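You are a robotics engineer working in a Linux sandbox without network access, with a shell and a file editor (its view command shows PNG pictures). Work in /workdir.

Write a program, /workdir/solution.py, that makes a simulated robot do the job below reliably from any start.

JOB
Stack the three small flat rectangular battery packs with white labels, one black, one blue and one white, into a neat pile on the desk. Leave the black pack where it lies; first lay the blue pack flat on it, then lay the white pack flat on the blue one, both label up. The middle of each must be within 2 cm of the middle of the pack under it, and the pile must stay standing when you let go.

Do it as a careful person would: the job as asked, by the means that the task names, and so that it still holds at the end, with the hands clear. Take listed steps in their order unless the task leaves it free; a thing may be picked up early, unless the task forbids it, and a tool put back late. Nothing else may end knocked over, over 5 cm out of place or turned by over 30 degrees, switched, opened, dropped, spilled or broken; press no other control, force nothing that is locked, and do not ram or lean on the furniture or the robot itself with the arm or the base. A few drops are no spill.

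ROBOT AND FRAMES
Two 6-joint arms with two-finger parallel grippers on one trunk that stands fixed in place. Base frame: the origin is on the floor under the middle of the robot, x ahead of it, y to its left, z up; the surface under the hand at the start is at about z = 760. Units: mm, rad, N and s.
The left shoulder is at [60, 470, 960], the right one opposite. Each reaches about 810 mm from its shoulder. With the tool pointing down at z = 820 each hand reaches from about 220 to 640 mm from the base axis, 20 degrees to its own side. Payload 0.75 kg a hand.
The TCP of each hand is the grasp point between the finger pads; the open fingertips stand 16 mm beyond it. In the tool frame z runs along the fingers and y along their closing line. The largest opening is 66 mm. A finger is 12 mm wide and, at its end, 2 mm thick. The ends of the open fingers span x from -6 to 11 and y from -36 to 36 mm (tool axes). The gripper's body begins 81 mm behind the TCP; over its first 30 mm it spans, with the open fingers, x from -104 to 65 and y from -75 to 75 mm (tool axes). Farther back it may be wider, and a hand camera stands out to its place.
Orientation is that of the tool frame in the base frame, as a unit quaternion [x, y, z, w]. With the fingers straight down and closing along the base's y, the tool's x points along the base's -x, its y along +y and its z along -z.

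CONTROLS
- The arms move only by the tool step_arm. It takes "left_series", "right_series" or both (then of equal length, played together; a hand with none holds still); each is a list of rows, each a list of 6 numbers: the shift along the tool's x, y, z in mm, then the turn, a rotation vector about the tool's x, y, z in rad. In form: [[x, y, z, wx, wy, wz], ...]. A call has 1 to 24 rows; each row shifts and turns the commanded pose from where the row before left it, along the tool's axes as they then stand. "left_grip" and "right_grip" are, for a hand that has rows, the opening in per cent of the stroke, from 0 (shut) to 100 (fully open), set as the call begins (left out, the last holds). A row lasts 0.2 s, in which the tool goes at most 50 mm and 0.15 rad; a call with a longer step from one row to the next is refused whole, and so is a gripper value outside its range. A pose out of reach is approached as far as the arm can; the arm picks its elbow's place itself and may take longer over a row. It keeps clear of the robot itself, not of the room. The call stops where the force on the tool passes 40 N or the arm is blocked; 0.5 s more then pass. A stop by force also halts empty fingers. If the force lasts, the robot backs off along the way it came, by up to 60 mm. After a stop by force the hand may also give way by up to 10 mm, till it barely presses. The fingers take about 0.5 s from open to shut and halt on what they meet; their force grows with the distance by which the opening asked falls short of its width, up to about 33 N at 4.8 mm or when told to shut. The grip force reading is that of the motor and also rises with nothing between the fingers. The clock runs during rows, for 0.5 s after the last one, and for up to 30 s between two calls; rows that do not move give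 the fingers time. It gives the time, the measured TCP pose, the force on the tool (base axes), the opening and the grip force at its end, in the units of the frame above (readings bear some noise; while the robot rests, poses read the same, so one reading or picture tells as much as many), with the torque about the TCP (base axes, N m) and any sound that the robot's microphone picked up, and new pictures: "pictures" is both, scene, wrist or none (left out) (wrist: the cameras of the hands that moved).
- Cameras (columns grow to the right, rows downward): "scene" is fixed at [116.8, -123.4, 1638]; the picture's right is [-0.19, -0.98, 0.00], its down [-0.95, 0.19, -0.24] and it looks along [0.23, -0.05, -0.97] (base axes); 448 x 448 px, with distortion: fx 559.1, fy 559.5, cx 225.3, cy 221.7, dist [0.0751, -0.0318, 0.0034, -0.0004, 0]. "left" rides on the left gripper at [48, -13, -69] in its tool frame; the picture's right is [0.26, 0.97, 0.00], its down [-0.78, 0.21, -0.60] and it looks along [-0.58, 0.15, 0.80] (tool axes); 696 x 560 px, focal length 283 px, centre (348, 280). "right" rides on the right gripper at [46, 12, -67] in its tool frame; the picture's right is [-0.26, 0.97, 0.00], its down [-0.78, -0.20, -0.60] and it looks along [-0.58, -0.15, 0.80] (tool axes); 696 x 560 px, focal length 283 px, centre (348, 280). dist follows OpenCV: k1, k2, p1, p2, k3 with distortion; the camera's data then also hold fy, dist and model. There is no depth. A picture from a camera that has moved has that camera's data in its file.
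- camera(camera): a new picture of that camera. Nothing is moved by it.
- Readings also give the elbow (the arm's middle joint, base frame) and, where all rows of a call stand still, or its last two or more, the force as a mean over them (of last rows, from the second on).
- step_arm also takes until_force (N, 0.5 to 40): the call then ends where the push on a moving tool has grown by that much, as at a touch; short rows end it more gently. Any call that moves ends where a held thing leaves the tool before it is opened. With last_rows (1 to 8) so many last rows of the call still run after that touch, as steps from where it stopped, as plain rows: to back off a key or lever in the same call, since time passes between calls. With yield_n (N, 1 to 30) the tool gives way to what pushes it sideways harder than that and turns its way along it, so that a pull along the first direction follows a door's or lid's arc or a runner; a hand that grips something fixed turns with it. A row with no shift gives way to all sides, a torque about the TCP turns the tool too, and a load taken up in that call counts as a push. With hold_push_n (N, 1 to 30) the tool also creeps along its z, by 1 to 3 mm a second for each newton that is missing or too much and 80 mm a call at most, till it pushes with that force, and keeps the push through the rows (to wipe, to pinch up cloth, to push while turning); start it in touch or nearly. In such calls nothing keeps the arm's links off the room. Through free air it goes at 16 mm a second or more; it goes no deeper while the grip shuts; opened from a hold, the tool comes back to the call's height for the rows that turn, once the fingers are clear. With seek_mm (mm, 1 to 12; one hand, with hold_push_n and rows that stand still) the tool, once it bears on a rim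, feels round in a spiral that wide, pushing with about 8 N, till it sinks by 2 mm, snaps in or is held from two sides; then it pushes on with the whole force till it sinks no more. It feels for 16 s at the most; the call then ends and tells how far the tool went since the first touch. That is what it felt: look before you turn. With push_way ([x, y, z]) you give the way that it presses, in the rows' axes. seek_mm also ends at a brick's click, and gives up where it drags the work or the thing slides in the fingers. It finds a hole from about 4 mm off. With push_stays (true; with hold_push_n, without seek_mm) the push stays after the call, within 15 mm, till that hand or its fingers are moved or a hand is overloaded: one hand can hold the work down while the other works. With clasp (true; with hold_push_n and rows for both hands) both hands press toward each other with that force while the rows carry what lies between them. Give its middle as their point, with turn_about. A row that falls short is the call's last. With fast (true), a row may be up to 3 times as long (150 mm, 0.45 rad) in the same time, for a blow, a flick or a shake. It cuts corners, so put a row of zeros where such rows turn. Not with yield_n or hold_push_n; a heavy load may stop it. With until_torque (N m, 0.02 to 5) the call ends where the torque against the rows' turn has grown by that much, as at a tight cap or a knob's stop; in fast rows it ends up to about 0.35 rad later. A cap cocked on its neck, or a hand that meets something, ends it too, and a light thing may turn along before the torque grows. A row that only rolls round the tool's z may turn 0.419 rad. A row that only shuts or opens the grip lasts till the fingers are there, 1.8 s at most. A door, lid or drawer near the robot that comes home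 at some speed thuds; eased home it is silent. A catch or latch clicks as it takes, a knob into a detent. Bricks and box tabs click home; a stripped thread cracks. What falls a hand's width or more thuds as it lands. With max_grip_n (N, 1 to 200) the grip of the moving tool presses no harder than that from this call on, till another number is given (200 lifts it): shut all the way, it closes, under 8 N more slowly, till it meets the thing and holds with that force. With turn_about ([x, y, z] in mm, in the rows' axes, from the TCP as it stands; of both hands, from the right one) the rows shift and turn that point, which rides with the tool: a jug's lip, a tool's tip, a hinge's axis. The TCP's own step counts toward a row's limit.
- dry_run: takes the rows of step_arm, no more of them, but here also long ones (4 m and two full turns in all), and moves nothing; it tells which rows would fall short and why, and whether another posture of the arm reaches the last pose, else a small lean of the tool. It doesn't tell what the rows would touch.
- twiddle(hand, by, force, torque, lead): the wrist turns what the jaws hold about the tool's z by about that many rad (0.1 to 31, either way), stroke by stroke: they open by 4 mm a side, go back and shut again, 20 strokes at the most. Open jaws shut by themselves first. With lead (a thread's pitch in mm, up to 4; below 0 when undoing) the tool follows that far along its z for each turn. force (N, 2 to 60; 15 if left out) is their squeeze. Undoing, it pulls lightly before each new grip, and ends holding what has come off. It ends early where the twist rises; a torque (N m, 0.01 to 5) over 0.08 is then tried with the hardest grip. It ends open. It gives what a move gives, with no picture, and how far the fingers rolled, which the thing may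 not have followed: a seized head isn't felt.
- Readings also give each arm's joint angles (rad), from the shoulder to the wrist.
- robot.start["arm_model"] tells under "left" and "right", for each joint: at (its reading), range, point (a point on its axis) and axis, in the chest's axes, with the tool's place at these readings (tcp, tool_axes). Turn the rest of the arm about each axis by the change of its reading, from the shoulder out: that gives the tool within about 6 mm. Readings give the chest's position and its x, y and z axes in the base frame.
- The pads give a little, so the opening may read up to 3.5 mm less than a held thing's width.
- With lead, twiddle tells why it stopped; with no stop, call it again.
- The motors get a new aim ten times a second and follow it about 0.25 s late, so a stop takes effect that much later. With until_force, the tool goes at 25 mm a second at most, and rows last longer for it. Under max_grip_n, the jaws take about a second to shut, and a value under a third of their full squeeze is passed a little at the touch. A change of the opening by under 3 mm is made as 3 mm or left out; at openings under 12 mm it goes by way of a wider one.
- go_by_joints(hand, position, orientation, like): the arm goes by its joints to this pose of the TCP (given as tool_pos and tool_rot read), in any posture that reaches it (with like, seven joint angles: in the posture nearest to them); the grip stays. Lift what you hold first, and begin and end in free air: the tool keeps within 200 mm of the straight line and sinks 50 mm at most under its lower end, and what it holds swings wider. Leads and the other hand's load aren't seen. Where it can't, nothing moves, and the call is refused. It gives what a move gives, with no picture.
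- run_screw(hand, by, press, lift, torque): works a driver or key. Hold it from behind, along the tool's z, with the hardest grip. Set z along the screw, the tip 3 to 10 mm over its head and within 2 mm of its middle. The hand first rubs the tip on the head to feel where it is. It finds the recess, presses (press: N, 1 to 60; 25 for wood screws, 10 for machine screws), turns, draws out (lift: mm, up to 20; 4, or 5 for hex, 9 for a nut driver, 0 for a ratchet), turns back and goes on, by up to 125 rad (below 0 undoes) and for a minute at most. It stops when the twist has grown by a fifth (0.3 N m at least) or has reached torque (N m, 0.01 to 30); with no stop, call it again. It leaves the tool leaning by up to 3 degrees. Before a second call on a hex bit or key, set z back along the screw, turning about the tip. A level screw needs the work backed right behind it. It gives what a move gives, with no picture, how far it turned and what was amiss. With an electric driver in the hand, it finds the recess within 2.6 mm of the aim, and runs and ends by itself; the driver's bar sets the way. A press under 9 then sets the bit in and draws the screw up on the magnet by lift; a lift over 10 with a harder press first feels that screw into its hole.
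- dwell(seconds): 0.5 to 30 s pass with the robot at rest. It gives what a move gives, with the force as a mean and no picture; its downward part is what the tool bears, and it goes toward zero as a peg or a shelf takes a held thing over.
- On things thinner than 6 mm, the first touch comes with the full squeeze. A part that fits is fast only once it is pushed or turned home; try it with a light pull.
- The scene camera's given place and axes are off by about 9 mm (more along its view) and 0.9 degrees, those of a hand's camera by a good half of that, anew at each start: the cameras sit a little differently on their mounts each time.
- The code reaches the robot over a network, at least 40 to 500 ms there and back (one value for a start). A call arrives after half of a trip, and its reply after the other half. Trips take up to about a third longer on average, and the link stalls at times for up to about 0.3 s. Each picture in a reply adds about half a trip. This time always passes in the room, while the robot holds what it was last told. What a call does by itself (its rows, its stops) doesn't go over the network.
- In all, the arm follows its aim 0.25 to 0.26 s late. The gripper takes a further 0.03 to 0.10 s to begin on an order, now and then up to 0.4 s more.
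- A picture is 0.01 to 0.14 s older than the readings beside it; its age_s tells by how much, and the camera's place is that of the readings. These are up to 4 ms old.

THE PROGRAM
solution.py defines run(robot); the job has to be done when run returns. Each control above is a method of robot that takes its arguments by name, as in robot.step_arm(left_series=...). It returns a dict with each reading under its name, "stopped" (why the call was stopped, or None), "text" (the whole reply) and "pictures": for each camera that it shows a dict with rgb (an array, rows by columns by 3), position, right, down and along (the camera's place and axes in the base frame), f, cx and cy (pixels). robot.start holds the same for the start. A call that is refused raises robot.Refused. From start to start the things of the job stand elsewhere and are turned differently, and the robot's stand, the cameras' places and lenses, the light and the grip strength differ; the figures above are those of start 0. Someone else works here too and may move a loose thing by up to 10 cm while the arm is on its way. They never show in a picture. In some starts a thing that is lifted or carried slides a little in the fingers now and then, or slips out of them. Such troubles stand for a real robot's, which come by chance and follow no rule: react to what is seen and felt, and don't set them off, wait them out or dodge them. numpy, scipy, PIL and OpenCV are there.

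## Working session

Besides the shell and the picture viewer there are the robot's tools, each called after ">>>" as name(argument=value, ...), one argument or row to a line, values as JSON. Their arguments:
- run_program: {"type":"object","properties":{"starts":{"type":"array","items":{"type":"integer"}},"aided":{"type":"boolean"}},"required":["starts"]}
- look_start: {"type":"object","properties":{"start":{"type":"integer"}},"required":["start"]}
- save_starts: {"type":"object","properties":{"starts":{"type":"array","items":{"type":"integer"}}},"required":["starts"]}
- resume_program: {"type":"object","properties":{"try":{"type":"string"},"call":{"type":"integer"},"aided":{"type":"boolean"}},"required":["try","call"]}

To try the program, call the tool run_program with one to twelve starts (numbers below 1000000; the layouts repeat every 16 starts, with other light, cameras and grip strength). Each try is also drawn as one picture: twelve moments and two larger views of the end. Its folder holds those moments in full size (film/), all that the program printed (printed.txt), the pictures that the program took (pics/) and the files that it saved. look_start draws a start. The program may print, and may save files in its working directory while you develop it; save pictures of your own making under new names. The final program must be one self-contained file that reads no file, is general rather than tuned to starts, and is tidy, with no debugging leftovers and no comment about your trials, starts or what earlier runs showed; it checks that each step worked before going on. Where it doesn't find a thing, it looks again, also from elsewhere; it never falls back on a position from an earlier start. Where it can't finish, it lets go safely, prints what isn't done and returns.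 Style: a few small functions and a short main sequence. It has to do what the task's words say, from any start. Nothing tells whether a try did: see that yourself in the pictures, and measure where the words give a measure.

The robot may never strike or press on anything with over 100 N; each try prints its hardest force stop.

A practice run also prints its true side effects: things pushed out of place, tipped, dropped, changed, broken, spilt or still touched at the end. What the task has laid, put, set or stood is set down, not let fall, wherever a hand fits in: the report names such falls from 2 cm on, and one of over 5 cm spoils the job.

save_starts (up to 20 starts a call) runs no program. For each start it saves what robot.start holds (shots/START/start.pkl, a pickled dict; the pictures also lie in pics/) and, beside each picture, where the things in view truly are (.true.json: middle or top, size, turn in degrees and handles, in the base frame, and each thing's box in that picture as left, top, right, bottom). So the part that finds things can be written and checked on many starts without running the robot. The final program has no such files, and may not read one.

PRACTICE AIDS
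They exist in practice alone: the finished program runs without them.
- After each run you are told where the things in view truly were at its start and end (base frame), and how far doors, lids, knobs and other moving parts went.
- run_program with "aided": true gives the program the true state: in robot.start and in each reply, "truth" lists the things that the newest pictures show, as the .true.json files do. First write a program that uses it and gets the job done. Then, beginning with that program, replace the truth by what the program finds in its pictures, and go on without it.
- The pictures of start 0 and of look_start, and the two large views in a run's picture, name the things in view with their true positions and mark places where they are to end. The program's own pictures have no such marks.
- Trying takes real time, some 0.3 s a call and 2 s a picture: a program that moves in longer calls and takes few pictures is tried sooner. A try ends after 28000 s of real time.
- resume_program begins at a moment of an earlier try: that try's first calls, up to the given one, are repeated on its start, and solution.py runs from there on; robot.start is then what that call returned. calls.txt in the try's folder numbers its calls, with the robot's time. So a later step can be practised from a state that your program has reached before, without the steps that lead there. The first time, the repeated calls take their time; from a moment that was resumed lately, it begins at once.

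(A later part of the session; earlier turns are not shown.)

>>> run_program(
  starts=[0,1,2,3,4,5],
  aided=true,
)

```text
start 0: the program ran to its end; ended at 325 s after 190 calls; force stops 0; side effects: none; picture: runs/009_start0/film.png
truly, at the start (base frame, mm): blue cell pack middle [354.0, -5.0, 765.0], turned -70.0 degrees; black cell pack middle [370.0, -114.0, 765.0], turned 30.0 degrees; white cell pack middle [453.0, -217.0, 765.0], turned -120.0 degrees; cleaning cloth middle [608.0, -452.0, 761.0], its own corners [[526.0, -373.0, 761.0], [529.0, -530.0, 761.0], [686.0, -530.0, 761.0], [683.0, -372.0, 761.0]], 100% lying open; soldering iron middle [655.0, -280.0, 798.0], turned 90.0 degrees; black precision screwdriver middle [647.0, 163.0, 769.0], turned 161.0 degrees; green thumbstick board middle [640.0, -95.0, 772.0], turned -85.0 degrees; silicone heat mat middle [638.0, -88.0, 761.0], turned -88.0 degrees; soldering iron cord middle [621.0, -218.0, 766.0]; foam swab middle [662.0, 25.0, 763.0], turned -8.0 degrees; soldering iron stand middle [672.0, -280.0, 782.0], turned -90.0 degrees; used thumb cap middle [720.0, -425.0, 770.0], turned -90.0 degrees; used thumb cap middle [730.0, -380.0, 770.0], turned -90.0 degrees; white direction pad middle [730.0, -485.0, 764.0], turned -70.0 degrees; grey-faced rumble motor middle [689.0, 218.0, 772.0], turned -86.0 degrees; pouch battery middle [697.0, 245.0, 773.0], turned -62.0 degrees
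truly, at the end (base frame, mm): blue cell pack middle [355.0, 1.0, 765.0], turned -69.0 degrees; black cell pack middle [370.0, -114.0, 765.0], turned 30.0 degrees; white cell pack middle [456.0, -215.0, 765.0], turned -120.0 degrees; silicone heat mat middle [638.0, -88.0, 761.0], turned -88.0 degrees; green thumbstick board middle [640.0, -95.0, 772.0], turned -85.0 degrees; black precision screwdriver middle [647.0, 163.0, 769.0], turned 161.0 degrees; foam swab middle [662.0, 25.0, 763.0], turned -8.0 degrees; soldering iron cord middle [621.0, -218.0, 766.0]; soldering iron middle [655.0, -280.0, 798.0], turned 90.0 degrees; screw dish middle [615.0, 485.0, 772.0], turned -90.0 degrees; grey-faced rumble motor middle [689.0, 218.0, 772.0], turned -86.0 degrees; soldering temperature dial middle [733.0, -150.0, 780.0], turned to 130.0 degrees (shut 0.0, open 250.0); wire clip middle [764.0, 100.0, 764.0], turned -90.0 degrees; pouch battery middle [697.0, 245.0, 773.0], turned -62.0 degrees; soldering iron stand middle [672.0, -280.0, 782.0], turned -90.0 degrees; work mat middle [703.0, 247.0, 761.0], turned -90.0 degrees
truly, parts that move: soldering temperature dial turns from 0 (shut) to 250 (open) degrees: 130 at the start, 130 to 130 on the way, 130 at the end; soldering station switch slides from 0 (shut) to 10 (open) mm: 0 at the start, 0 to 0 on the way, 0 at the end
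90 white 9.5 9.4/1/-0 9.6/1/-0 9.4/1/-0 9.5/1/-0 9.5/1/-0 9.5/1/-0 ok
165 white 9.3 7.9/-1/0 7.8/-1/-0 7.8/-1/0 7.9/-1/0 7.9/-1/0 7.9/-1/0 ok
251 blue 8.9 9.0/2/-2 9.0/2/-1 9.0/2/-1 9.1/2/-1 8.8/2/-2 7.3/2/-1 ok
325 blue 9.5 9.5/1/-1 9.4/1/-1 9.5/1/-1 5.1/1/-2 5.5/1/-1 5.2/1/-2 ok

start 1: the program ran to its end; ended at 330 s after 187 calls; force stops 0; side effects: none; picture: runs/009_start1/film.png
truly, at the start (base frame, mm): blue cell pack middle [395.0, 190.0, 765.0], turned -70.0 degrees; black cell pack middle [424.0, 60.0, 765.0], turned 166.0 degrees; white cell pack middle [305.0, -138.0, 765.0], turned -120.0 degrees; black precision screwdriver middle [597.0, 163.0, 769.0], turned 161.0 degrees; green thumbstick board middle [590.0, -95.0, 772.0], turned -85.0 degrees; silicone heat mat middle [588.0, -88.0, 761.0], turned -88.0 degrees; soldering iron cord middle [571.0, -218.0, 766.0]; grey-faced rumble motor middle [639.0, 218.0, 772.0], turned -86.0 degrees; pouch battery middle [647.0, 245.0, 773.0], turned -62.0 degrees; soldering iron middle [605.0, -280.0, 798.0], turned 90.0 degrees; silver-faced rumble motor middle [661.0, 268.0, 772.0], turned -94.0 degrees; work mat middle [653.0, 247.0, 761.0], turned -90.0 degrees; opened game controller middle [691.0, 229.0, 792.0], turned -107.0 degrees; screw dish middle [565.0, 485.0, 772.0], turned -90.0 degrees; inner thumbstick middle [691.0, 248.0, 771.0], turned to 0.0 degrees (shut 0.0, open 22.0); right trigger middle [713.0, 173.0, 800.0], turned to -0.0 degrees (shut 0.0, open 18.0)
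truly, at the end (base frame, mm): blue cell pack middle [398.0, 187.0, 765.0], turned -70.0 degrees; black cell pack middle [424.0, 60.0, 765.0], turned 166.0 degrees; white cell pack middle [307.0, -136.0, 765.0], turned -120.0 degrees; black precision screwdriver middle [597.0, 163.0, 769.0], turned 161.0 degrees; grey-faced rumble motor middle [639.0, 218.0, 772.0], turned -86.0 degrees; pouch battery middle [647.0, 245.0, 773.0], turned -62.0 degrees; work mat middle [653.0, 247.0, 761.0], turned -90.0 degrees; silver-faced rumble motor middle [661.0, 268.0, 772.0], turned -94.0 degrees; foam swab middle [612.0, 25.0, 763.0], turned -8.0 degrees; opened game controller middle [691.0, 229.0, 792.0], turned -107.0 degrees; right trigger middle [713.0, 173.0, 800.0], turned to -0.0 degrees (shut 0.0, open 18.0); wire clip middle [714.0, 100.0, 764.0], turned -90.0 degrees; silicone heat mat middle [588.0, -88.0, 761.0], turned -88.0 degrees; green thumbstick board middle [590.0, -95.0, 772.0], turned -85.0 degrees; wire clip middle [735.0, 128.0, 766.0], turned -90.0 degrees; wire clip middle [739.0, 139.0, 764.0], turned -90.0 degrees
truly, parts that move: inner thumbstick turns from 0 (shut) to 22 (open) degrees: 0 at the start, 0 to 0 on the way, 0 at the end; right trigger turns from 0 (shut) to 18 (open) degrees: -0 at the start, -0 to -0 on the way, -0 at the end; soldering temperature dial turns from 0 (shut) to 250 (open) degrees: 130 at the start, 130 to 130 on the way, 130 at the end; soldering station switch slides from 0 (shut) to 10 (open) mm: 0 at the start, 0 to 0 on the way, 0 at the end; outer thumbstick turns from 0 (shut) to 22 (open) degrees: 0 at the start, 0 to 0 on the way, 0 at the end; right bumper button slides from 0 (shut) to 1 (open) mm: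 -0 at the start, -0 to -0 on the way, -0 at the end; left trigger turns from 0 (shut) to 18 (open) degrees: -0 at the start, -0 to -0 on the way, -0 at the end
89 white 9.5 9.5/0/-1 6.9/1/-0 6.9/1/-0 6.9/1/-0 6.9/1/-0 6.9/1/-0 ok
166 white 9.7 9.7/1/-0 9.7/0/-0 9.6/0/-0 9.7/0/-0 9.6/0/-0 9.6/0/-0 ok
253 blue 8.2 6.6/-2/-1 6.7/-2/-1 6.6/-2/-1 6.7/-2/-1 3.4/-2/-3 3.5/-2/-3 ok
330 blue 8.6 8.6/0/-0 8.5/0/-1 8.7/0/-0 5.7/0/-0 5.8/0/0 5.7/0/-0 ok

start 2: the program ran to its end; ended at 384 s after 198 calls; force stops 0; side effects: none; picture: runs/009_start2/film.png
truly, at the start (base frame, mm): blue cell pack middle [362.0, 149.0, 765.0], turned -70.0 degrees; black cell pack middle [492.0, -56.0, 765.0], turned -76.0 degrees; white cell pack middle [369.0, 22.0, 765.0], turned -120.0 degrees; soldering iron middle [605.0, -230.0, 798.0], turned 90.0 degrees; soldering iron cord middle [571.0, -168.0, 766.0]; green thumbstick board middle [590.0, -45.0, 772.0], turned -85.0 degrees; black precision screwdriver middle [597.0, 213.0, 769.0], turned 161.0 degrees; silicone heat mat middle [588.0, -38.0, 761.0], turned -88.0 degrees; soldering iron stand middle [623.0, -230.0, 782.0], turned -90.0 degrees; grey-faced rumble motor middle [639.0, 268.0, 772.0], turned -86.0 degrees; soldering temperature dial middle [683.0, -100.0, 780.0], turned to 130.0 degrees (shut 0.0, open 250.0); soldering station switch middle [715.0, -115.0, 833.0], slid to 0.0 (shut 0.0, open 10.0); red battery lead middle [664.0, 262.0, 794.0]; foam swab middle [612.0, 75.0, 763.0], turned -8.0 degrees; pouch battery middle [647.0, 295.0, 773.0], turned -62.0 degrees; cleaning cloth middle [558.0, -402.0, 761.0], its own corners [[476.0, -323.0, 761.0], [479.0, -480.0, 761.0],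 [636.0, -479.0, 761.0], [633.0, -322.0, 761.0]], 100% lying open
truly, at the end (base frame, mm): blue cell pack middle [363.0, 146.0, 765.0], turned -70.0 degrees; black cell pack middle [492.0, -56.0, 765.0], turned -76.0 degrees; white cell pack middle [370.0, 17.0, 765.0], turned -122.0 degrees; black precision screwdriver middle [597.0, 213.0, 769.0], turned 161.0 degrees; foam swab middle [612.0, 75.0, 763.0], turned -8.0 degrees; silicone heat mat middle [588.0, -38.0, 761.0], turned -88.0 degrees; green thumbstick board middle [590.0, -45.0, 772.0], turned -85.0 degrees; grey-faced rumble motor middle [639.0, 268.0, 772.0], turned -86.0 degrees; red battery lead middle [664.0, 262.0, 794.0]; pouch battery middle [647.0, 295.0, 773.0], turned -62.0 degrees; work mat middle [653.0, 297.0, 761.0], turned -90.0 degrees; silver-faced rumble motor middle [661.0, 319.0, 772.0], turned -94.0 degrees; cleaning cloth middle [558.0, -402.0, 761.0], its own corners [[476.0, -323.0, 761.0], [479.0, -480.0, 761.0], [636.0, -479.0, 761.0], [633.0, -322.0, 761.0]], 100% lying open; wire clip middle [714.0, 150.0, 764.0], turned -90.0 degrees; opened game controller middle [691.0, 279.0, 792.0], turned -107.0 degrees; right trigger middle [713.0, 223.0, 800.0], turned to -0.0 degrees (shut 0.0, open 18.0)
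truly, parts that move: soldering temperature dial turns from 0 (shut) to 250 (open) degrees: 130 at the start, 130 to 130 on the way, 130 at the end; soldering station switch slides from 0 (shut) to 10 (open) mm: 0 at the start, 0 to 0 on the way, 0 at the end; right trigger turns from 0 (shut) to 18 (open) degrees: -0 at the start, -0 to -0 on the way, -0 at the end
105 white 7.0 7.0/0/-0 6.9/0/-0 7.0/0/-0 7.0/0/-0 7.0/0/-0 6.9/0/-0 ok
203 white 8.7 6.2/0/0 6.1/0/0 6.2/0/0 6.2/0/0 6.1/1/0 6.1/1/0 ok
298 blue 9.7 9.9/1/-0 9.7/1/-1 10.0/1/-0 9.7/1/-1 6.6/1/0 6.4/1/-0 ok
384 blue 8.1 4.7/-2/-3 4.4/-2/-3 4.6/-2/-3 4.3/-2/-3 4.5/-2/-3 4.3/-2/-3 ok

start 3: the program ran to its end; ended at 300 s after 178 calls; force stops 0; side effects: none; picture: runs/009_start3/film.png
truly, at the start (base frame, mm): blue cell pack middle [366.0, 119.0, 765.0], turned -70.0 degrees; black cell pack middle [402.0, -142.0, 765.0], turned 34.0 degrees; white cell pack middle [324.0, -178.0, 765.0], turned -120.0 degrees; soldering iron cord middle [621.0, -268.0, 766.0]; soldering iron middle [655.0, -330.0, 798.0], turned 90.0 degrees; green thumbstick board middle [640.0, -145.0, 772.0], turned -85.0 degrees; silicone heat mat middle [638.0, -138.0, 761.0], turned -88.0 degrees; black precision screwdriver middle [647.0, 113.0, 769.0], turned 161.0 degrees; soldering iron stand middle [672.0, -330.0, 782.0], turned -90.0 degrees; soldering temperature dial middle [733.0, -200.0, 780.0], turned to 130.0 degrees (shut 0.0, open 250.0); foam swab middle [662.0, -25.0, 763.0], turned -8.0 degrees; soldering station switch middle [765.0, -215.0, 833.0], slid to 0.0 (shut 0.0, open 10.0); grey-faced rumble motor middle [689.0, 168.0, 772.0], turned -86.0 degrees; cleaning cloth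 middle [608.0, -502.0, 761.0], its own corners [[526.0, -423.0, 761.0], [529.0, -580.0, 761.0], [686.0, -580.0, 761.0], [683.0, -422.0, 761.0]], 100% lying open
truly, at the end (base frame, mm): blue cell pack middle [368.0, 119.0, 765.0], turned -69.0 degrees; black cell pack middle [402.0, -142.0, 765.0], turned 34.0 degrees; white cell pack middle [325.0, -178.0, 765.0], turned -120.0 degrees; black precision screwdriver middle [647.0, 113.0, 769.0], turned 161.0 degrees; foam swab middle [662.0, -25.0, 763.0], turned -8.0 degrees; work mat middle [703.0, 197.0, 761.0], turned -90.0 degrees; silicone heat mat middle [638.0, -138.0, 761.0], turned -88.0 degrees; green thumbstick board middle [640.0, -145.0, 772.0], turned -85.0 degrees; cleaning cloth middle [608.0, -502.0, 761.0], its own corners [[526.0, -423.0, 761.0], [529.0, -580.0, 761.0], [686.0, -580.0, 761.0], [683.0, -422.0, 761.0]], 100% lying open; soldering iron middle [655.0, -330.0, 798.0], turned 90.0 degrees; soldering iron cord middle [621.0, -268.0, 766.0]
truly, parts that move: soldering temperature dial turns from 0 (shut) to 250 (open) degrees: 130 at the start, 130 to 130 on the way, 130 at the end; soldering station switch slides from 0 (shut) to 10 (open) mm: 0 at the start, 0 to 0 on the way, 0 at the end; outer thumbstick turns from 0 (shut) to 22 (open) degrees: 0 at the start, 0 to 0 on the way, 0 at the end; inner thumbstick turns from 0 (shut) to 22 (open) degrees: 0 at the start, 0 to 0 on the way, 0 at the end; right trigger turns from 0 (shut) to 18 (open) degrees: -0 at the start, -0 to -0 on the way, -0 at the end
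84 white 8.4 8.2/0/-1 8.4/-0/-0 8.3/0/-0 8.4/-0/-0 8.2/0/-1 8.4/-0/-0 ok
154 white 9.7 the white pack does not sit in the right hand as it should 22.8
226 blue 7.0 7.0/-1/-1 7.1/-1/-1 7.0/-1/-1 7.2/-1/-0 7.0/-1/-1 7.0/-1/-1 ok
300 blue 7.3 7.2/-1/-1 7.4/-1/-1 7.4/-1/-0 7.3/-1/-1 7.3/-1/-1 7.4/-1/-1 ok

start 4: the program ran to its end; ended at 372 s after 190 calls; force stops 0; side effects: none; picture: runs/009_start4/film.png
truly, at the start (base frame, mm): blue cell pack middle [383.0, 196.0, 765.0], turned -70.0 degrees; black cell pack middle [403.0, -116.0, 765.0], turned 147.0 degrees; white cell pack middle [314.0, -88.0, 765.0], turned -120.0 degrees; soldering iron cord middle [521.0, -168.0, 766.0]; soldering iron middle [555.0, -230.0, 798.0], turned 90.0 degrees; green thumbstick board middle [540.0, -45.0, 772.0], turned -85.0 degrees; silicone heat mat middle [538.0, -38.0, 761.0], turned -88.0 degrees; black precision screwdriver middle [547.0, 213.0, 769.0], turned 161.0 degrees; soldering iron stand middle [572.0, -230.0, 782.0], turned -90.0 degrees; soldering temperature dial middle [633.0, -100.0, 780.0], turned to 130.0 degrees (shut 0.0, open 250.0); foam swab middle [562.0, 75.0, 763.0], turned -8.0 degrees; soldering station switch middle [665.0, -115.0, 833.0], slid to 0.0 (shut 0.0, open 10.0); grey-faced rumble motor middle [589.0, 268.0, 772.0], turned -86.0 degrees; pouch battery middle [597.0, 295.0, 773.0], turned -62.0 degrees; cleaning cloth middle [508.0, -402.0, 761.0], its own corners [[426.0, -323.0, 761.0], [429.0, -480.0, 761.0], [586.0, -480.0, 761.0], [583.0, -322.0, 761.0]], 100% lying open; work mat middle [603.0, 297.0, 761.0], turned -90.0 degrees
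truly, at the end (base frame, mm): blue cell pack middle [383.0, 197.0, 765.0], turned -70.0 degrees; black cell pack middle [403.0, -116.0, 765.0], turned 147.0 degrees; white cell pack middle [314.0, -87.0, 765.0], turned -120.0 degrees; black precision screwdriver middle [547.0, 213.0, 769.0], turned 161.0 degrees; foam swab middle [562.0, 75.0, 763.0], turned -8.0 degrees; work mat middle [603.0, 297.0, 761.0], turned -90.0 degrees; opened game controller middle [641.0, 279.0, 792.0], turned -107.0 degrees; silicone heat mat middle [538.0, -38.0, 761.0], turned -88.0 degrees; wire clip middle [664.0, 150.0, 764.0], turned -90.0 degrees; green thumbstick board middle [540.0, -45.0, 772.0], turned -85.0 degrees; wire clip middle [676.0, 168.0, 764.0], turned -90.0 degrees; wire clip middle [685.0, 178.0, 766.0], turned -90.0 degrees; wire clip middle [681.0, 148.0, 763.0], turned -90.0 degrees; wire clip middle [689.0, 189.0, 764.0], turned -90.0 degrees; wire clip middle [695.0, 159.0, 765.0], turned -90.0 degrees; wire clip middle [699.0, 169.0, 764.0], turned -90.0 degrees
truly, parts that move: soldering temperature dial turns from 0 (shut) to 250 (open) degrees: 130 at the start, 130 to 130 on the way, 130 at the end; soldering station switch slides from 0 (shut) to 10 (open) mm: 0 at the start, 0 to 0 on the way, 0 at the end; inner thumbstick turns from 0 (shut) to 22 (open) degrees: 0 at the start, 0 to 0 on the way, 0 at the end; right trigger turns from 0 (shut) to 18 (open) degrees: -0 at the start, -0 to -0 on the way, -0 at the end; outer thumbstick turns from 0 (shut) to 22 (open) degrees: 0 at the start, 0 to 0 on the way, 0 at the end; right bumper button slides from 0 (shut) to 1 (open) mm: -0 at the start, -0 to -0 on the way, -0 at the end
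102 white 9.8 9.8/0/-0 9.8/0/-1 9.8/0/-1 9.8/0/-0 9.8/0/-1 9.8/0/-1 ok
188 white 9.6 9.6/0/-1 9.6/0/-1 9.6/0/-1 9.6/0/-1 9.5/0/-1 9.5/0/-1 ok
287 blue 9.6 10.2/1/-0 9.6/1/-1 10.2/1/-0 9.5/1/-1 10.2/1/-0 9.7/1/-1 ok
372 blue 8.7 9.3/-0/-0 8.7/0/-1 9.3/-0/-0 8.8/0/-1 9.3/-0/-0 8.7/0/-1 ok

start 5: the program ran to its end; ended at 353 s after 194 calls; force stops 0; side effects: none; picture: runs/009_start5/film.png
truly, at the start (base frame, mm): blue cell pack middle [354.0, 211.0, 765.0], turned -70.0 degrees; black cell pack middle [433.0, -14.0, 765.0], turned -172.0 degrees; white cell pack middle [370.0, -151.0, 765.0], turned -120.0 degrees; soldering iron cord middle [571.0, -218.0, 766.0]; soldering iron middle [605.0, -280.0, 798.0], turned 90.0 degrees; black precision screwdriver middle [597.0, 163.0, 769.0], turned 161.0 degrees; green thumbstick board middle [590.0, -95.0, 772.0], turned -85.0 degrees; silicone heat mat middle [588.0, -88.0, 761.0], turned -88.0 degrees; grey-faced rumble motor middle [639.0, 218.0, 772.0], turned -86.0 degrees; soldering iron stand middle [622.0, -280.0, 782.0], turned -90.0 degrees; pouch battery middle [647.0, 245.0, 773.0], turned -62.0 degrees; red battery lead middle [664.0, 212.0, 794.0]; work mat middle [653.0, 247.0, 761.0], turned -90.0 degrees; silver-faced rumble motor middle [661.0, 268.0, 772.0], turned -94.0 degrees; soldering temperature dial middle [683.0, -150.0, 780.0], turned to 130.0 degrees (shut 0.0, open 250.0); soldering station switch middle [715.0, -165.0, 833.0], slid to 0.0 (shut 0.0, open 10.0)
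truly, at the end (base frame, mm): blue cell pack middle [353.0, 211.0, 765.0], turned -70.0 degrees; black cell pack middle [433.0, -14.0, 765.0], turned -172.0 degrees; white cell pack middle [371.0, -150.0, 765.0], turned -120.0 degrees; black precision screwdriver middle [597.0, 163.0, 769.0], turned 161.0 degrees; grey-faced rumble motor middle [639.0, 218.0, 772.0], turned -86.0 degrees; pouch battery middle [647.0, 245.0, 773.0], turned -62.0 degrees; work mat middle [653.0, 247.0, 761.0], turned -90.0 degrees; red battery lead middle [664.0, 212.0, 794.0]; silver-faced rumble motor middle [661.0, 268.0, 772.0], turned -94.0 degrees; foam swab middle [612.0, 25.0, 763.0], turned -8.0 degrees; opened game controller middle [691.0, 229.0, 792.0], turned -107.0 degrees; screw dish middle [565.0, 485.0, 772.0], turned -90.0 degrees; cleaning cloth middle [558.0, -452.0, 761.0], its own corners [[476.0, -373.0, 761.0], [479.0, -530.0, 761.0], [636.0, -530.0, 761.0], [633.0, -372.0, 761.0]], 100% lying open; right trigger middle [713.0, 173.0, 800.0], turned to -0.0 degrees (shut 0.0, open 18.0); wire clip middle [714.0, 100.0, 764.0], turned -90.0 degrees; silicone heat mat middle [588.0, -88.0, 761.0], turned -88.0 degrees
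truly, parts that move: soldering temperature dial turns from 0 (shut) to 250 (open) degrees: 130 at the start, 130 to 130 on the way, 130 at the end; soldering station switch slides from 0 (shut) to 10 (open) mm: 0 at the start, 0 to 0 on the way, 0 at the end; inner thumbstick turns from 0 (shut) to 22 (open) degrees: 0 at the start, 0 to 0 on the way, 0 at the end; outer thumbstick turns from 0 (shut) to 22 (open) degrees: 0 at the start, 0 to 0 on the way, 0 at the end; right trigger turns from 0 (shut) to 18 (open) degrees: -0 at the start, -0 to -0 on the way, -0 at the end; right bumper button slides from 0 (shut) to 1 (open) mm: -0 at the start, -0 to -0 on the way, -0 at the end
92 white 8.5 8.5/1/0 8.6/1/0 8.5/1/0 8.5/1/0 8.5/1/0 8.5/1/0 ok
172 white 8.1 8.1/-1/-0 8.0/-1/-0 8.0/-0/-0 8.0/-1/-0 8.0/-1/-0 8.0/-1/-0 ok
264 blue 9.6 9.7/-2/-0 9.5/-1/-1 9.8/-2/-0 9.5/-1/-1 9.8/-2/-0 9.5/-1/-1 ok
352 blue 9.2 9.5/1/-1 9.3/2/-1 9.6/1/-1 9.3/2/-1 6.9/2/-0 6.6/2/-0 ok
```

```bash
cd /workdir; cat dev/mk.sh; cat dev/p_head.py dev/p_vision.py
```

```text
cd /workdir
cat dev/p_head.py dev/p_vision.py dev/p_arm.py dev/p_task.py > dev/final.py
if [ "$1" = final ]; then cp dev/final.py solution.py; else cat dev/final.py dev/p_debug.py > solution.py; fi
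python3 -m py_compile solution.py && wc -l dev/final.py
"""Stacks the battery packs: the blue one on the black one, then the white one on the blue one.

Poses are 4 x 4 matrices with z up. A pack's origin is the middle of its top, with x along the
print; a hand's origin lies between its fingertips, which close along y.
"""
import itertools

import cv2
import numpy as np
from numpy.linalg import inv, norm
from scipy.spatial.transform import Rotation

DESK = 760                          # height of the desk, mm
LENGTH, WIDTH, THICK = 54, 24, 10   # size of a pack
OPENING = 66                        # widest opening of the fingers
REACH = 575                         # farthest that a wrist is sent from its shoulder
TRAVEL = DESK + 145                 # height of the fingertips while an empty hand travels
CLEARANCE = 16                      # gap between a carried pack and the others
ATTEMPTS = 12

# The print on every pack's label, in shades of ink, at PRINT_SCALE characters per mm.
PRINT_SCALE = 2.5
PRINT = np.float32([[1 - 0.093 * " .:-=+*#%@".index(c) for c in row.strip("|")] for row in """
|                                                                                             |
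|                                                                                             |
|            .::       .:.                            ..                                      |
|   :-:      .--.      :-:                          .-===-.      .:------:     .-.      .-:   |
|   -+-       ..        .                          .==::-+-      .:::::-+-     .=-      :=:   |
|   -*-       ..        .    .::..   .. .:..       :=:   -=.           -=.      -=.     ==.   |
|   -*-      .--.      :=:  :=====:  -=--===.      ..    -=.          .=:       :=:    :=-    |
|   -*-      .+=.      :+: .+=:.:==. =*-..-+-           .=-           --.       .--.   -=.    |
|   -*-      .+=.      :+: -+:   -+: =+:  .==        .:-==.          :=:         :=:  .=-     |
|   -*-      .+=. .... :+: =+.   :+- -=.  .==.       .:-==:          -=.         .=-  :=:     |
|   -*-      .+=..-==-.:+:.=+.   :+- -=   .==.          .-=.        .=-           -=. -=.     |
|   -*-      .+=. .... :+: =+.   :+: -=   .==.           :+:        :=.           :=::=:      |
|   -*-      .+=.      :+: -+:   -+: -=   .==.     :-.   :+:        -=.           .-===.      |
|   -*=..:....+=.      :+: .==..:==  -=.  .==.     :+-..:==. .-:   .==.            :+*-       |
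|   :++====-:.=-.      :=:  :=====.  --   .--.      :=====:  :=:   .--             .-=:       |
|   ........  ..        .    ..::.   ..    ..        .::..    .     ..               .        |
|                                                                                             |
|                                                                                             |
|                                                                                             |
|                                                                                             |
|                                                                                .            |
|      .:::.       .::.       .:::.                                  ...       .==:           |
|    .-+###+-.   .=*##*-.    :+*#*+-                                :+*+-      :*#-           |
|    -*%**#%*:  .+%#**##=   :*%#+*%*:                               =#@%+.     :*#-           |
|   .+%+:.-+*-  -##-..=%*:  =%*: :+%+.             ..     .        .+#*##-     :*#-           |
|   -##-   ...  =%*.  :##- .+%=   -%*:       .-=::-++-. :=+=:      -**-+#=.    :*#-.-=+=:     |
|  .=%*: ..    .+%+.  .*%= .*%=   -##-       .*%*++*%#+-=*#%*:    .=#=.-#*:    :*%+=+*##+:    |
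|  .=%#==+*+:  .*%+.  .+%+.:#%-   :#%-       .*@#=::*@%+-:=#%=.   :*#- .*#-    :*%#-..=##-    |
|  .+%%#+*#%*- .*%+.  .+%+.-#%-   :#%=       .*@*:  =%%=  .*%+.   -#*.  =#+.   :*%+.  :*#=    |
|  .+@%+:.-*%+.:*%+.  .+%+.-#%-   :#%=       .*@+.  -##-  .+%+.  .+#+.  -#*:   :*#=   .+#=.   |
|  .+%#-   =%*:.+%+.  .+%+.:#%=   :#%-       .*%+.  -##:  .+%+.  :*%*===*%#-   :*#-   .+#=.   |
|  .=%#:   -%#:.+%+.  :*%= .*%=   -##-       .*%+.  -##:  .+%+.  -#@#####%%+.  :*#-   .+#=.   |
|  .-%#-   =%#: =%*.  :##- .+%=   =%*:       .*%+.  -##:  .+%+. .+%*-:---+#*:  :*#-   .+#=.   |
|   :*%+:.:*%+. -##- .=%*:  =%*: .+%+.       .*@+.  -##:  .+%+. :##-     :*#=  :*#-   .+#=.   |
|   .=#%*+#%#-  .+%#++##=.  :*%*+*%*-        .*%+.  -##:  .+%+..=%*:     .=%+. :*#-   .+#=.   |
|    .=*###*-.   :+###*=.    :+###*-.        .+*=.  -*+:  .=*=..=*=.      -*+: :++-   .=*=.   |
|     .:--::.     .:-::       .:-:.          .::.   .::.   .:.  .:.       ..:.  ...    .:.    |
|                                                                                             |
""".strip().splitlines()])
DITHER = np.random.default_rng(0).normal(size=(1000, 1000)).astype(np.float32)


class Trouble(Exception):
    """A step did not work out."""


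# ---------------------------------------------------------------- geometry

def rot(vector):
    return cv2.Rodrigues(np.array(vector, float))[0]


def rotvec(matrix):
    return Rotation.from_matrix(matrix).as_rotvec()


def pose(place=(0, 0, 0), turn=(0, 0, 0)):
    """A 4 x 4 pose from a place and a rotation vector or matrix."""
    out = np.eye(4)
    out[:3, :3] = turn if np.ndim(turn) == 2 else rot(turn)
    out[:3, 3] = place
    return out


def raised(frame, height):
    return pose((0, 0, height)) @ frame


def yaw_of(frame):
    return np.arctan2(frame[1, 0], frame[0, 0])


def flattened(frame):
    return pose(frame[:3, 3], (0, 0, yaw_of(frame)))


def tilt_of(frame):
    return np.degrees(np.arccos(np.clip(frame[2, 2], -1, 1)))


def apart(a, b):
    return norm(a[:2, 3] - b[:2, 3])


# ---------------------------------------------------------------- pictures

def blur(image, sigma):
    return cv2.GaussianBlur(image, (0, 0), sigma, borderType=cv2.BORDER_REFLECT)


def camera_pose(picture):
    axes = np.array([picture["right"], picture["down"], picture["along"]]).T
    return pose(picture["position"], Rotation.from_matrix(axes).as_matrix())


def project(picture, points):
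    """Pixels of points that are given in the camera's frame."""
    depth = np.maximum(points[..., 2], 1e-3)
    x, y = (np.clip(points[..., i] / depth, -2, 2) for i in (0, 1))
    if picture.get("dist") is not None:
        k1, k2, p1, p2, k3 = picture["dist"]
        r2 = np.minimum(x * x + y * y, 1)
        gain = 1 + r2 * (k1 + r2 * (k2 + r2 * k3))
        x, y = (x * gain + 2 * p1 * x * y + p2 * (r2 + 2 * x * x),
                y * gain + 2 * p2 * x * y + p1 * (r2 + 2 * y * y))
    return np.stack([x * picture["f"] + picture["cx"],
                     y * picture.get("fy", picture["f"]) + picture["cy"]], -1).astype(np.float32)


def plane_view(picture, image, plane, size, scale):
    """What the image shows of a rectangle about a plane's origin (camera frame), seen square on."""
    x, y = ((np.arange(round(s * scale)) + 0.5) / scale - s / 2 for s in size)
    points = plane[:3, 3] + x[None, :, None] * plane[:3, 0] - y[:, None, None] * plane[:3, 1]
    return cv2.remap(image, project(picture, points), None, cv2.INTER_LINEAR)


def pack_template(name, pixel):
    """A pack on wood at 1 px/mm, in the colour channel that shows it best."""
    body, wood = (0.9, 0.65) if name == "white" else (0.2, 0.85)
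    face = np.full((76, 151), wood, np.float32)
    face[8:-8, 8:-8] = body
    face[15:-15, 25:-25] = 1
    face[19:-19, 29:-29] = PRINT
    return cv2.resize(blur(face, PRINT_SCALE * np.hypot(0.5, 0.6 * pixel)), (60, 30), interpolation=cv2.INTER_AREA)


def likely_places(picture, name, plane, span):
    """(score, pose) of the best template matches in a square of a plane (camera frame)."""
    pixel = norm(plane[:3, 3]) / picture["f"]
    channel = picture["rgb"][..., 2 if name == "white" else 0].astype(np.float32)
    view = plane_view(picture, blur(channel, max(0.3, 0.45 / pixel)), plane, (span, span), 1)
    template, middle, found = pack_template(name, pixel), (span - 1) / 2, []
    for degrees in range(0, 360, 10):
        turned = cv2.warpAffine(view, cv2.getRotationMatrix2D((middle, middle), -degrees, 1), view.shape)
        match = cv2.matchTemplate(turned + 2 * DITHER[:span, :span], template, cv2.TM_CCOEFF_NORMED)
        for row, col in np.argwhere((match > 0.35) & (match == cv2.dilate(match, np.ones((21, 21))))):
            shift = pose((col + 29.5 - middle, middle - row - 14.5, 0))
            found.append((match[row, col], plane @ pose(turn=(0, 0, np.radians(degrees))) @ shift))
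    return sorted(found, key=lambda item: -item[0])


def colour_of(picture, pack):
    """Name of the pack at this pose (camera frame), from its rim's colour against its label's."""
    view = plane_view(picture, picture["rgb"], pack, (50, 14), 1) + 5.0
    rim = np.median(np.hstack([view[:, :3], view[:, -3:]]), axis=(0, 1))
    red, _, blue = rim / np.percentile(view[:, 6:-6], 75, axis=(0, 1))
    return "white" if red > 0.7 else "blue" if blue > 1.4 * red else "black"


def fit_print(picture, pack):
    """Refine a pack's pose (camera frame) on its label's print; returns the correlation and the pose."""
    grey = picture["rgb"].mean(2, dtype=np.float32)
    size, units = np.array(PRINT.shape[::-1]) / PRINT_SCALE, np.diag([0.15, 0.15, 0.5, 0.02, 0.02, 0.008])

    def pattern(image, sigma):
        image = blur(image + 1e-3, sigma * PRINT_SCALE)
        image = (image / blur(image, 3 * PRINT_SCALE)).ravel()
        return (image - image.mean()) / (norm(image - image.mean()) + 1e-6)

    def moved(by):
        ray = pack[:3, 3] / norm(pack[:3, 3])
        return pose(pack[:3, 3] + pack[:3, :2] @ by[:2] + ray * by[2], pack[:3, :3] @ rot(by[3:]))

    def seen(by):
        return pattern(plane_view(picture, grey, moved(by), size, PRINT_SCALE), sigma)

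    for sigma, damping in ((1.4, 3e-3), (0.8, 1e-3), (0.35, 1e-4)):
        wanted = pattern(PRINT, np.hypot(sigma, 0.7 * norm(pack[:3, 3]) / picture["f"]))
        for _ in range(10):
            slope = np.array([seen(unit) - seen(-unit) for unit in units]) / 2
            step = np.linalg.solve(slope @ slope.T + damping * np.diag([.01, .01, .1, 1, 1, .01]),
                                   slope @ (wanted - seen(np.zeros(6))))
            pack = moved(step @ units * 6 / max(6, np.abs(step).max()))
            if np.abs(step).max() < 0.1 * sigma:
                break
    return seen(np.zeros(6)) @ wanted, pack
```

```bash
cd /workdir; cat dev/p_arm.py
```

```text
def guesses(picture, name, expected, span):
    """Poses (camera frame) to fit a pack's label from: the expected one, then look-alikes round it."""
    yield expected
    if span:
        alike = [pack for _, pack in likely_places(picture, name, expected, span) if colour_of(picture, pack) == name]
        yield from alike[:10]


def camera_offset(picture, grey, mount):
    """How far a hand camera sits from its given mount, by the outline of the open fingertips."""
    half = np.array([(-7.9, 39.5, 14), (-5.1, 33.6, 0), (5.1, 33.2, 0), (7.6, 33.2, 14)])
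    corners = np.array([half, half[::-1] * (1, -1, 1)])
    ends = np.stack([corners[:, :-1], corners[:, 1:]]).reshape(2, -1, 3)
    ends = (ends - mount[:3, 3]) @ mount[:3, :3]
    points = np.linspace(*ends, 10)[1:-1]
    along = np.diff(project(picture, ends), axis=0)[0]
    outward = along[:, ::-1] * (-1, 1) / norm(along, axis=1)[:, None]
    best = np.zeros(3)
    for step, counts in ((1.5, (11, 11, 18)), (0.3, (6, 6, 10))):
        slope = np.gradient(blur(np.sqrt(grey), 1 + step))
        offsets = best + step * np.array(list(itertools.product(*(range(-n, n + 1) for n in counts))))
        pixels = project(picture, points - offsets[:, None, None]).reshape(len(offsets), -1, 2)
        down, right = (cv2.remap(s, pixels, None, cv2.INTER_LINEAR).reshape(len(offsets), 8, -1) for s in slope)
        contrast = (right * outward[:, 0] + down * outward[:, 1]).mean((1, 2))
        best = offsets[contrast.argmax()]
    return best


# ---------------------------------------------------------------- the arms

class Arm:
    """One arm with its camera. Its joints trail their command, so each is led by a learnt amount."""

    JOINTS = [0, 1, 3, 4, 5, 6]
    TIPS = pose((0, 0, 16), (0, np.pi, 0))      # the hand in the tool's frame

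    def __init__(self, robot, side):
        self.robot, self.side, start = robot, side, robot.start
        model, chest = start["arm_model"][side], np.array(start["chest position"])
        self.zero, self.points, self.axes = (np.array(model[key])[self.JOINTS] for key in ("at", "point", "axis"))
        self.points += chest
        self.tool = pose(chest + model["tcp"], Rotation.from_matrix(np.transpose(model["tool_axes"])).as_matrix())
        self.shoulder = self.points[1]
        self.level = np.eye(3)                  # turns the hand as it is read into the hand as it is
        self.read(start)
        self.command, self.back, self.forth = self.joints, np.zeros(6), np.zeros(6)
        self.mount = self.given_mount = inv(self.hand) @ camera_pose(start["pictures"][side])
        self.fingers = start["pictures"][side]["rgb"].mean(2, dtype=np.float32)
        self.home = pose((280, np.sign(self.shoulder[1]) * 420, DESK + 200))
        self.adrift = True                      # the commanded pose is only roughly known
        self.other = self.held = self.source = None

    def read(self, reply):
        turn = Rotation.from_quat(reply[self.side + "_tool_rot"]).as_matrix()
        tool = pose(reply[self.side + "_tool_pos"], turn)
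        self.joints = self.solve(tool, np.array(reply[self.side + "_joint angles"])[self.JOINTS])
        self.reading, self.width = tool @ self.TIPS, reply[self.side + "_width"]

    @property
    def hand(self):
        return pose(self.reading[:3, 3], self.level @ self.reading[:3, :3])

    def forward(self, joints):
        """The tool's pose and Jacobian at these joint angles."""
        frame, axes, points = np.eye(4), [], []
        for axis, point, angle in zip(self.axes, self.points, joints - self.zero):
            axes.append(frame[:3, :3] @ axis)
            points.append(frame[:3, :3] @ point + frame[:3, 3])
            frame = frame @ pose(point, axis * angle) @ pose(-point)
        frame = frame @ self.tool
        return frame, np.hstack([np.cross(axes, frame[:3, 3] - points), axes]).T

    def solve(self, tool, joints):
        """The joint angles near the given ones that put the tool at this pose."""
        for _ in range(20):
            frame, jacobian = self.forward(joints)
            step = np.linalg.solve(jacobian, np.r_[tool[:3, 3] - frame[:3, 3], rotvec(tool[:3, :3] @ frame[:3, :3].T)])
            joints = joints + step * 0.3 / max(0.3, np.abs(step).max())
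            if np.abs(step).max() < 1e-6:
                break
        return joints

    def overreach(self, hand):
        """By how much this pose is too far out from the shoulder; below 0 if it is within reach."""
        wrist = hand[:3, 3] + 216 * self.level.T @ hand[:3, 2] - self.shoulder
        return norm(wrist[:2]) - np.sqrt(REACH ** 2 - wrist[2] ** 2)

    def bearing(self, hand):
        return np.arctan2(*(hand[:2, 3] - self.shoulder[:2])[::-1])

    def roll(self, hand):
        return (yaw_of(hand) - self.bearing(hand) + np.pi) % (2 * np.pi) - np.pi

    def strain(self, hand):
        """How awkward this pose is for the arm; infinite if the arm can't take it."""
        if self.overreach(hand) > -8 or abs(self.roll(hand)) > 2.85:
            return np.inf
        return abs(self.roll(hand)) + max(0, self.overreach(hand) + 25) / 2

    def line(self, goal, stride):
        """Joint angles along a straight line to the goal, eased in and out and kept within reach."""
        start, path = self.hand, [self.joints]
        shift = goal[:3, 3] - start[:3, 3]
        turn = self.roll(goal) + self.bearing(goal) - self.roll(start) - self.bearing(start)
        lean = rotvec(start[:3, :3].T @ rot((0, 0, -turn)) @ goal[:3, :3])
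        count = 3 + int(1.6 * max(norm(shift), 220 * abs(turn), 400 * norm(lean)) / stride)
        for part in (1 - np.cos(np.linspace(0, np.pi, count + 1)[1:])) / 2:
            hand = pose(start[:3, 3] + part * shift, rot((0, 0, part * turn)) @ start[:3, :3] @ rot(part * lean))
            place = hand[:3, 3] - rot((0, 0, self.bearing(hand)))[:, 0] * max(0, self.overreach(hand))
            path.append(self.solve(pose(place, self.level.T @ hand[:3, :3]) @ inv(self.TIPS), path[-1]))
        return path

    def play(self, commands, **options):
        """Send the arm through these commanded joint angles."""
        rows, here = [], self.forward(self.command)[0]
        for command in commands:
            whole = inv(here) @ self.forward(command)[0]
            parts = 1 + int(max(norm(whole[:3, 3]) / 45, norm(rotvec(whole[:3, :3])) / 0.14))
            for joints in np.linspace(self.command, command, parts + 1)[1:]:
                there = self.forward(joints)[0]
                step, here = inv(here) @ there, there
                rows.append([*step[:3, 3].tolist(), *rotvec(step[:3, :3]).tolist()])
            self.command = command
        rows.append([0] * 6)
        for first in range(0, len(rows), 24):
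            reply = self.robot.step_arm(**{self.side + "_series": rows[first:first + 24]}, **options)
            self.read(reply)
            if reply["stopped"]:
                self.command, self.adrift = self.joints, True
                raise Trouble(f"the {self.side} arm was stopped: {reply['stopped']}")
        return reply

    def follow(self, path, learn=True):
        """Move through these joint angles; in free air, learn from it how far the joints trail."""
        lead, commands = self.command - self.joints, []
        for step, joints in zip(np.diff(path, axis=0), path[1:]):
            moving = np.abs(step) > 0.002 / len(path)
            lead = np.where(moving, np.where(step > 0, self.forth, self.back), lead)
            commands.append(joints + lead)
        self.play(commands)
        if learn:
            lead, moved = self.command - self.joints, self.joints - path[0]
            self.forth = np.where((moved > 0.004) & (step > 0), lead, np.maximum(self.forth, lead))
            self.back = np.where((moved < -0.004) & (step < 0), lead, np.minimum(self.back, lead))

    def move(self, goal, stride=30):
        self.follow(self.line(goal, stride))

    def grip(self, opening):
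        self.play([self.command] * 4, **{self.side + "_grip": 100 * min(1, opening / OPENING)})

    def travel(self, goal):
        """Go up, across and down to the goal with an empty hand."""
        for frame in (self.hand, goal):
            if frame[2, 3] < TRAVEL - 20:
                self.move(raised(frame, TRAVEL - frame[2, 3]))
        self.move(goal)

    def park(self):
        """Withdraw to the side, and set the commanded pose anew there."""
        if apart(self.hand, self.home) > 30 or self.adrift:
            self.travel(self.home)
            self.grip(OPENING)
            tool = self.forward(self.joints)[0]
            reply = self.robot.go_by_joints(
                hand=self.side, position=tool[:3, 3].tolist(), like=np.insert(self.joints, 2, 0).tolist(),
                orientation=Rotation.from_matrix(tool[:3, :3]).as_quat().tolist())
            self.command, self.adrift = self.joints, False
            self.read(reply)

    def hover(self, goal):
        """Come to a pose high over the desk, and try the joints' play there."""
        self.other.park()
        self.travel(goal)
        if self.width < OPENING - 2:
            self.grip(OPENING)
        for way in (-1, 1):
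            self.follow(np.linspace(self.joints, self.joints + way * np.array([2, 3, -4, 4, 4, 4]) / 100, 7))

    def sight(self, name, guess, span=0):
        """The pose of the named pack, at the guess or within a square round it; None if it isn't seen."""
        picture = self.play([], pictures="wrist")["pictures"][self.side]
        if self.width > OPENING - 2:
            self.fingers = np.maximum(self.fingers, picture["rgb"].mean(2, dtype=np.float32))
            self.mount = self.given_mount @ pose(camera_offset(picture, self.fingers, self.given_mount))
        camera = self.hand @ self.mount
        for start in guesses(picture, name, inv(camera) @ guess, span):
            match, pack = fit_print(picture, start)
            if match > 0.75 and norm(pack[:3, 3] - start[:3, 3]) < 40 and colour_of(picture, pack) == name:
                return camera @ pack
        return None

    def level_on(self, pack):
        """Correct the hand's tilt by a pack that lies flat; returns the pack's corrected pose."""
        in_hand, level = inv(self.hand) @ pack, rot(np.cross(pack[:3, 2], (0, 0, 1))) @ self.level
        if tilt_of(level) < 8:
            self.level = level
        return self.hand @ in_hand
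```

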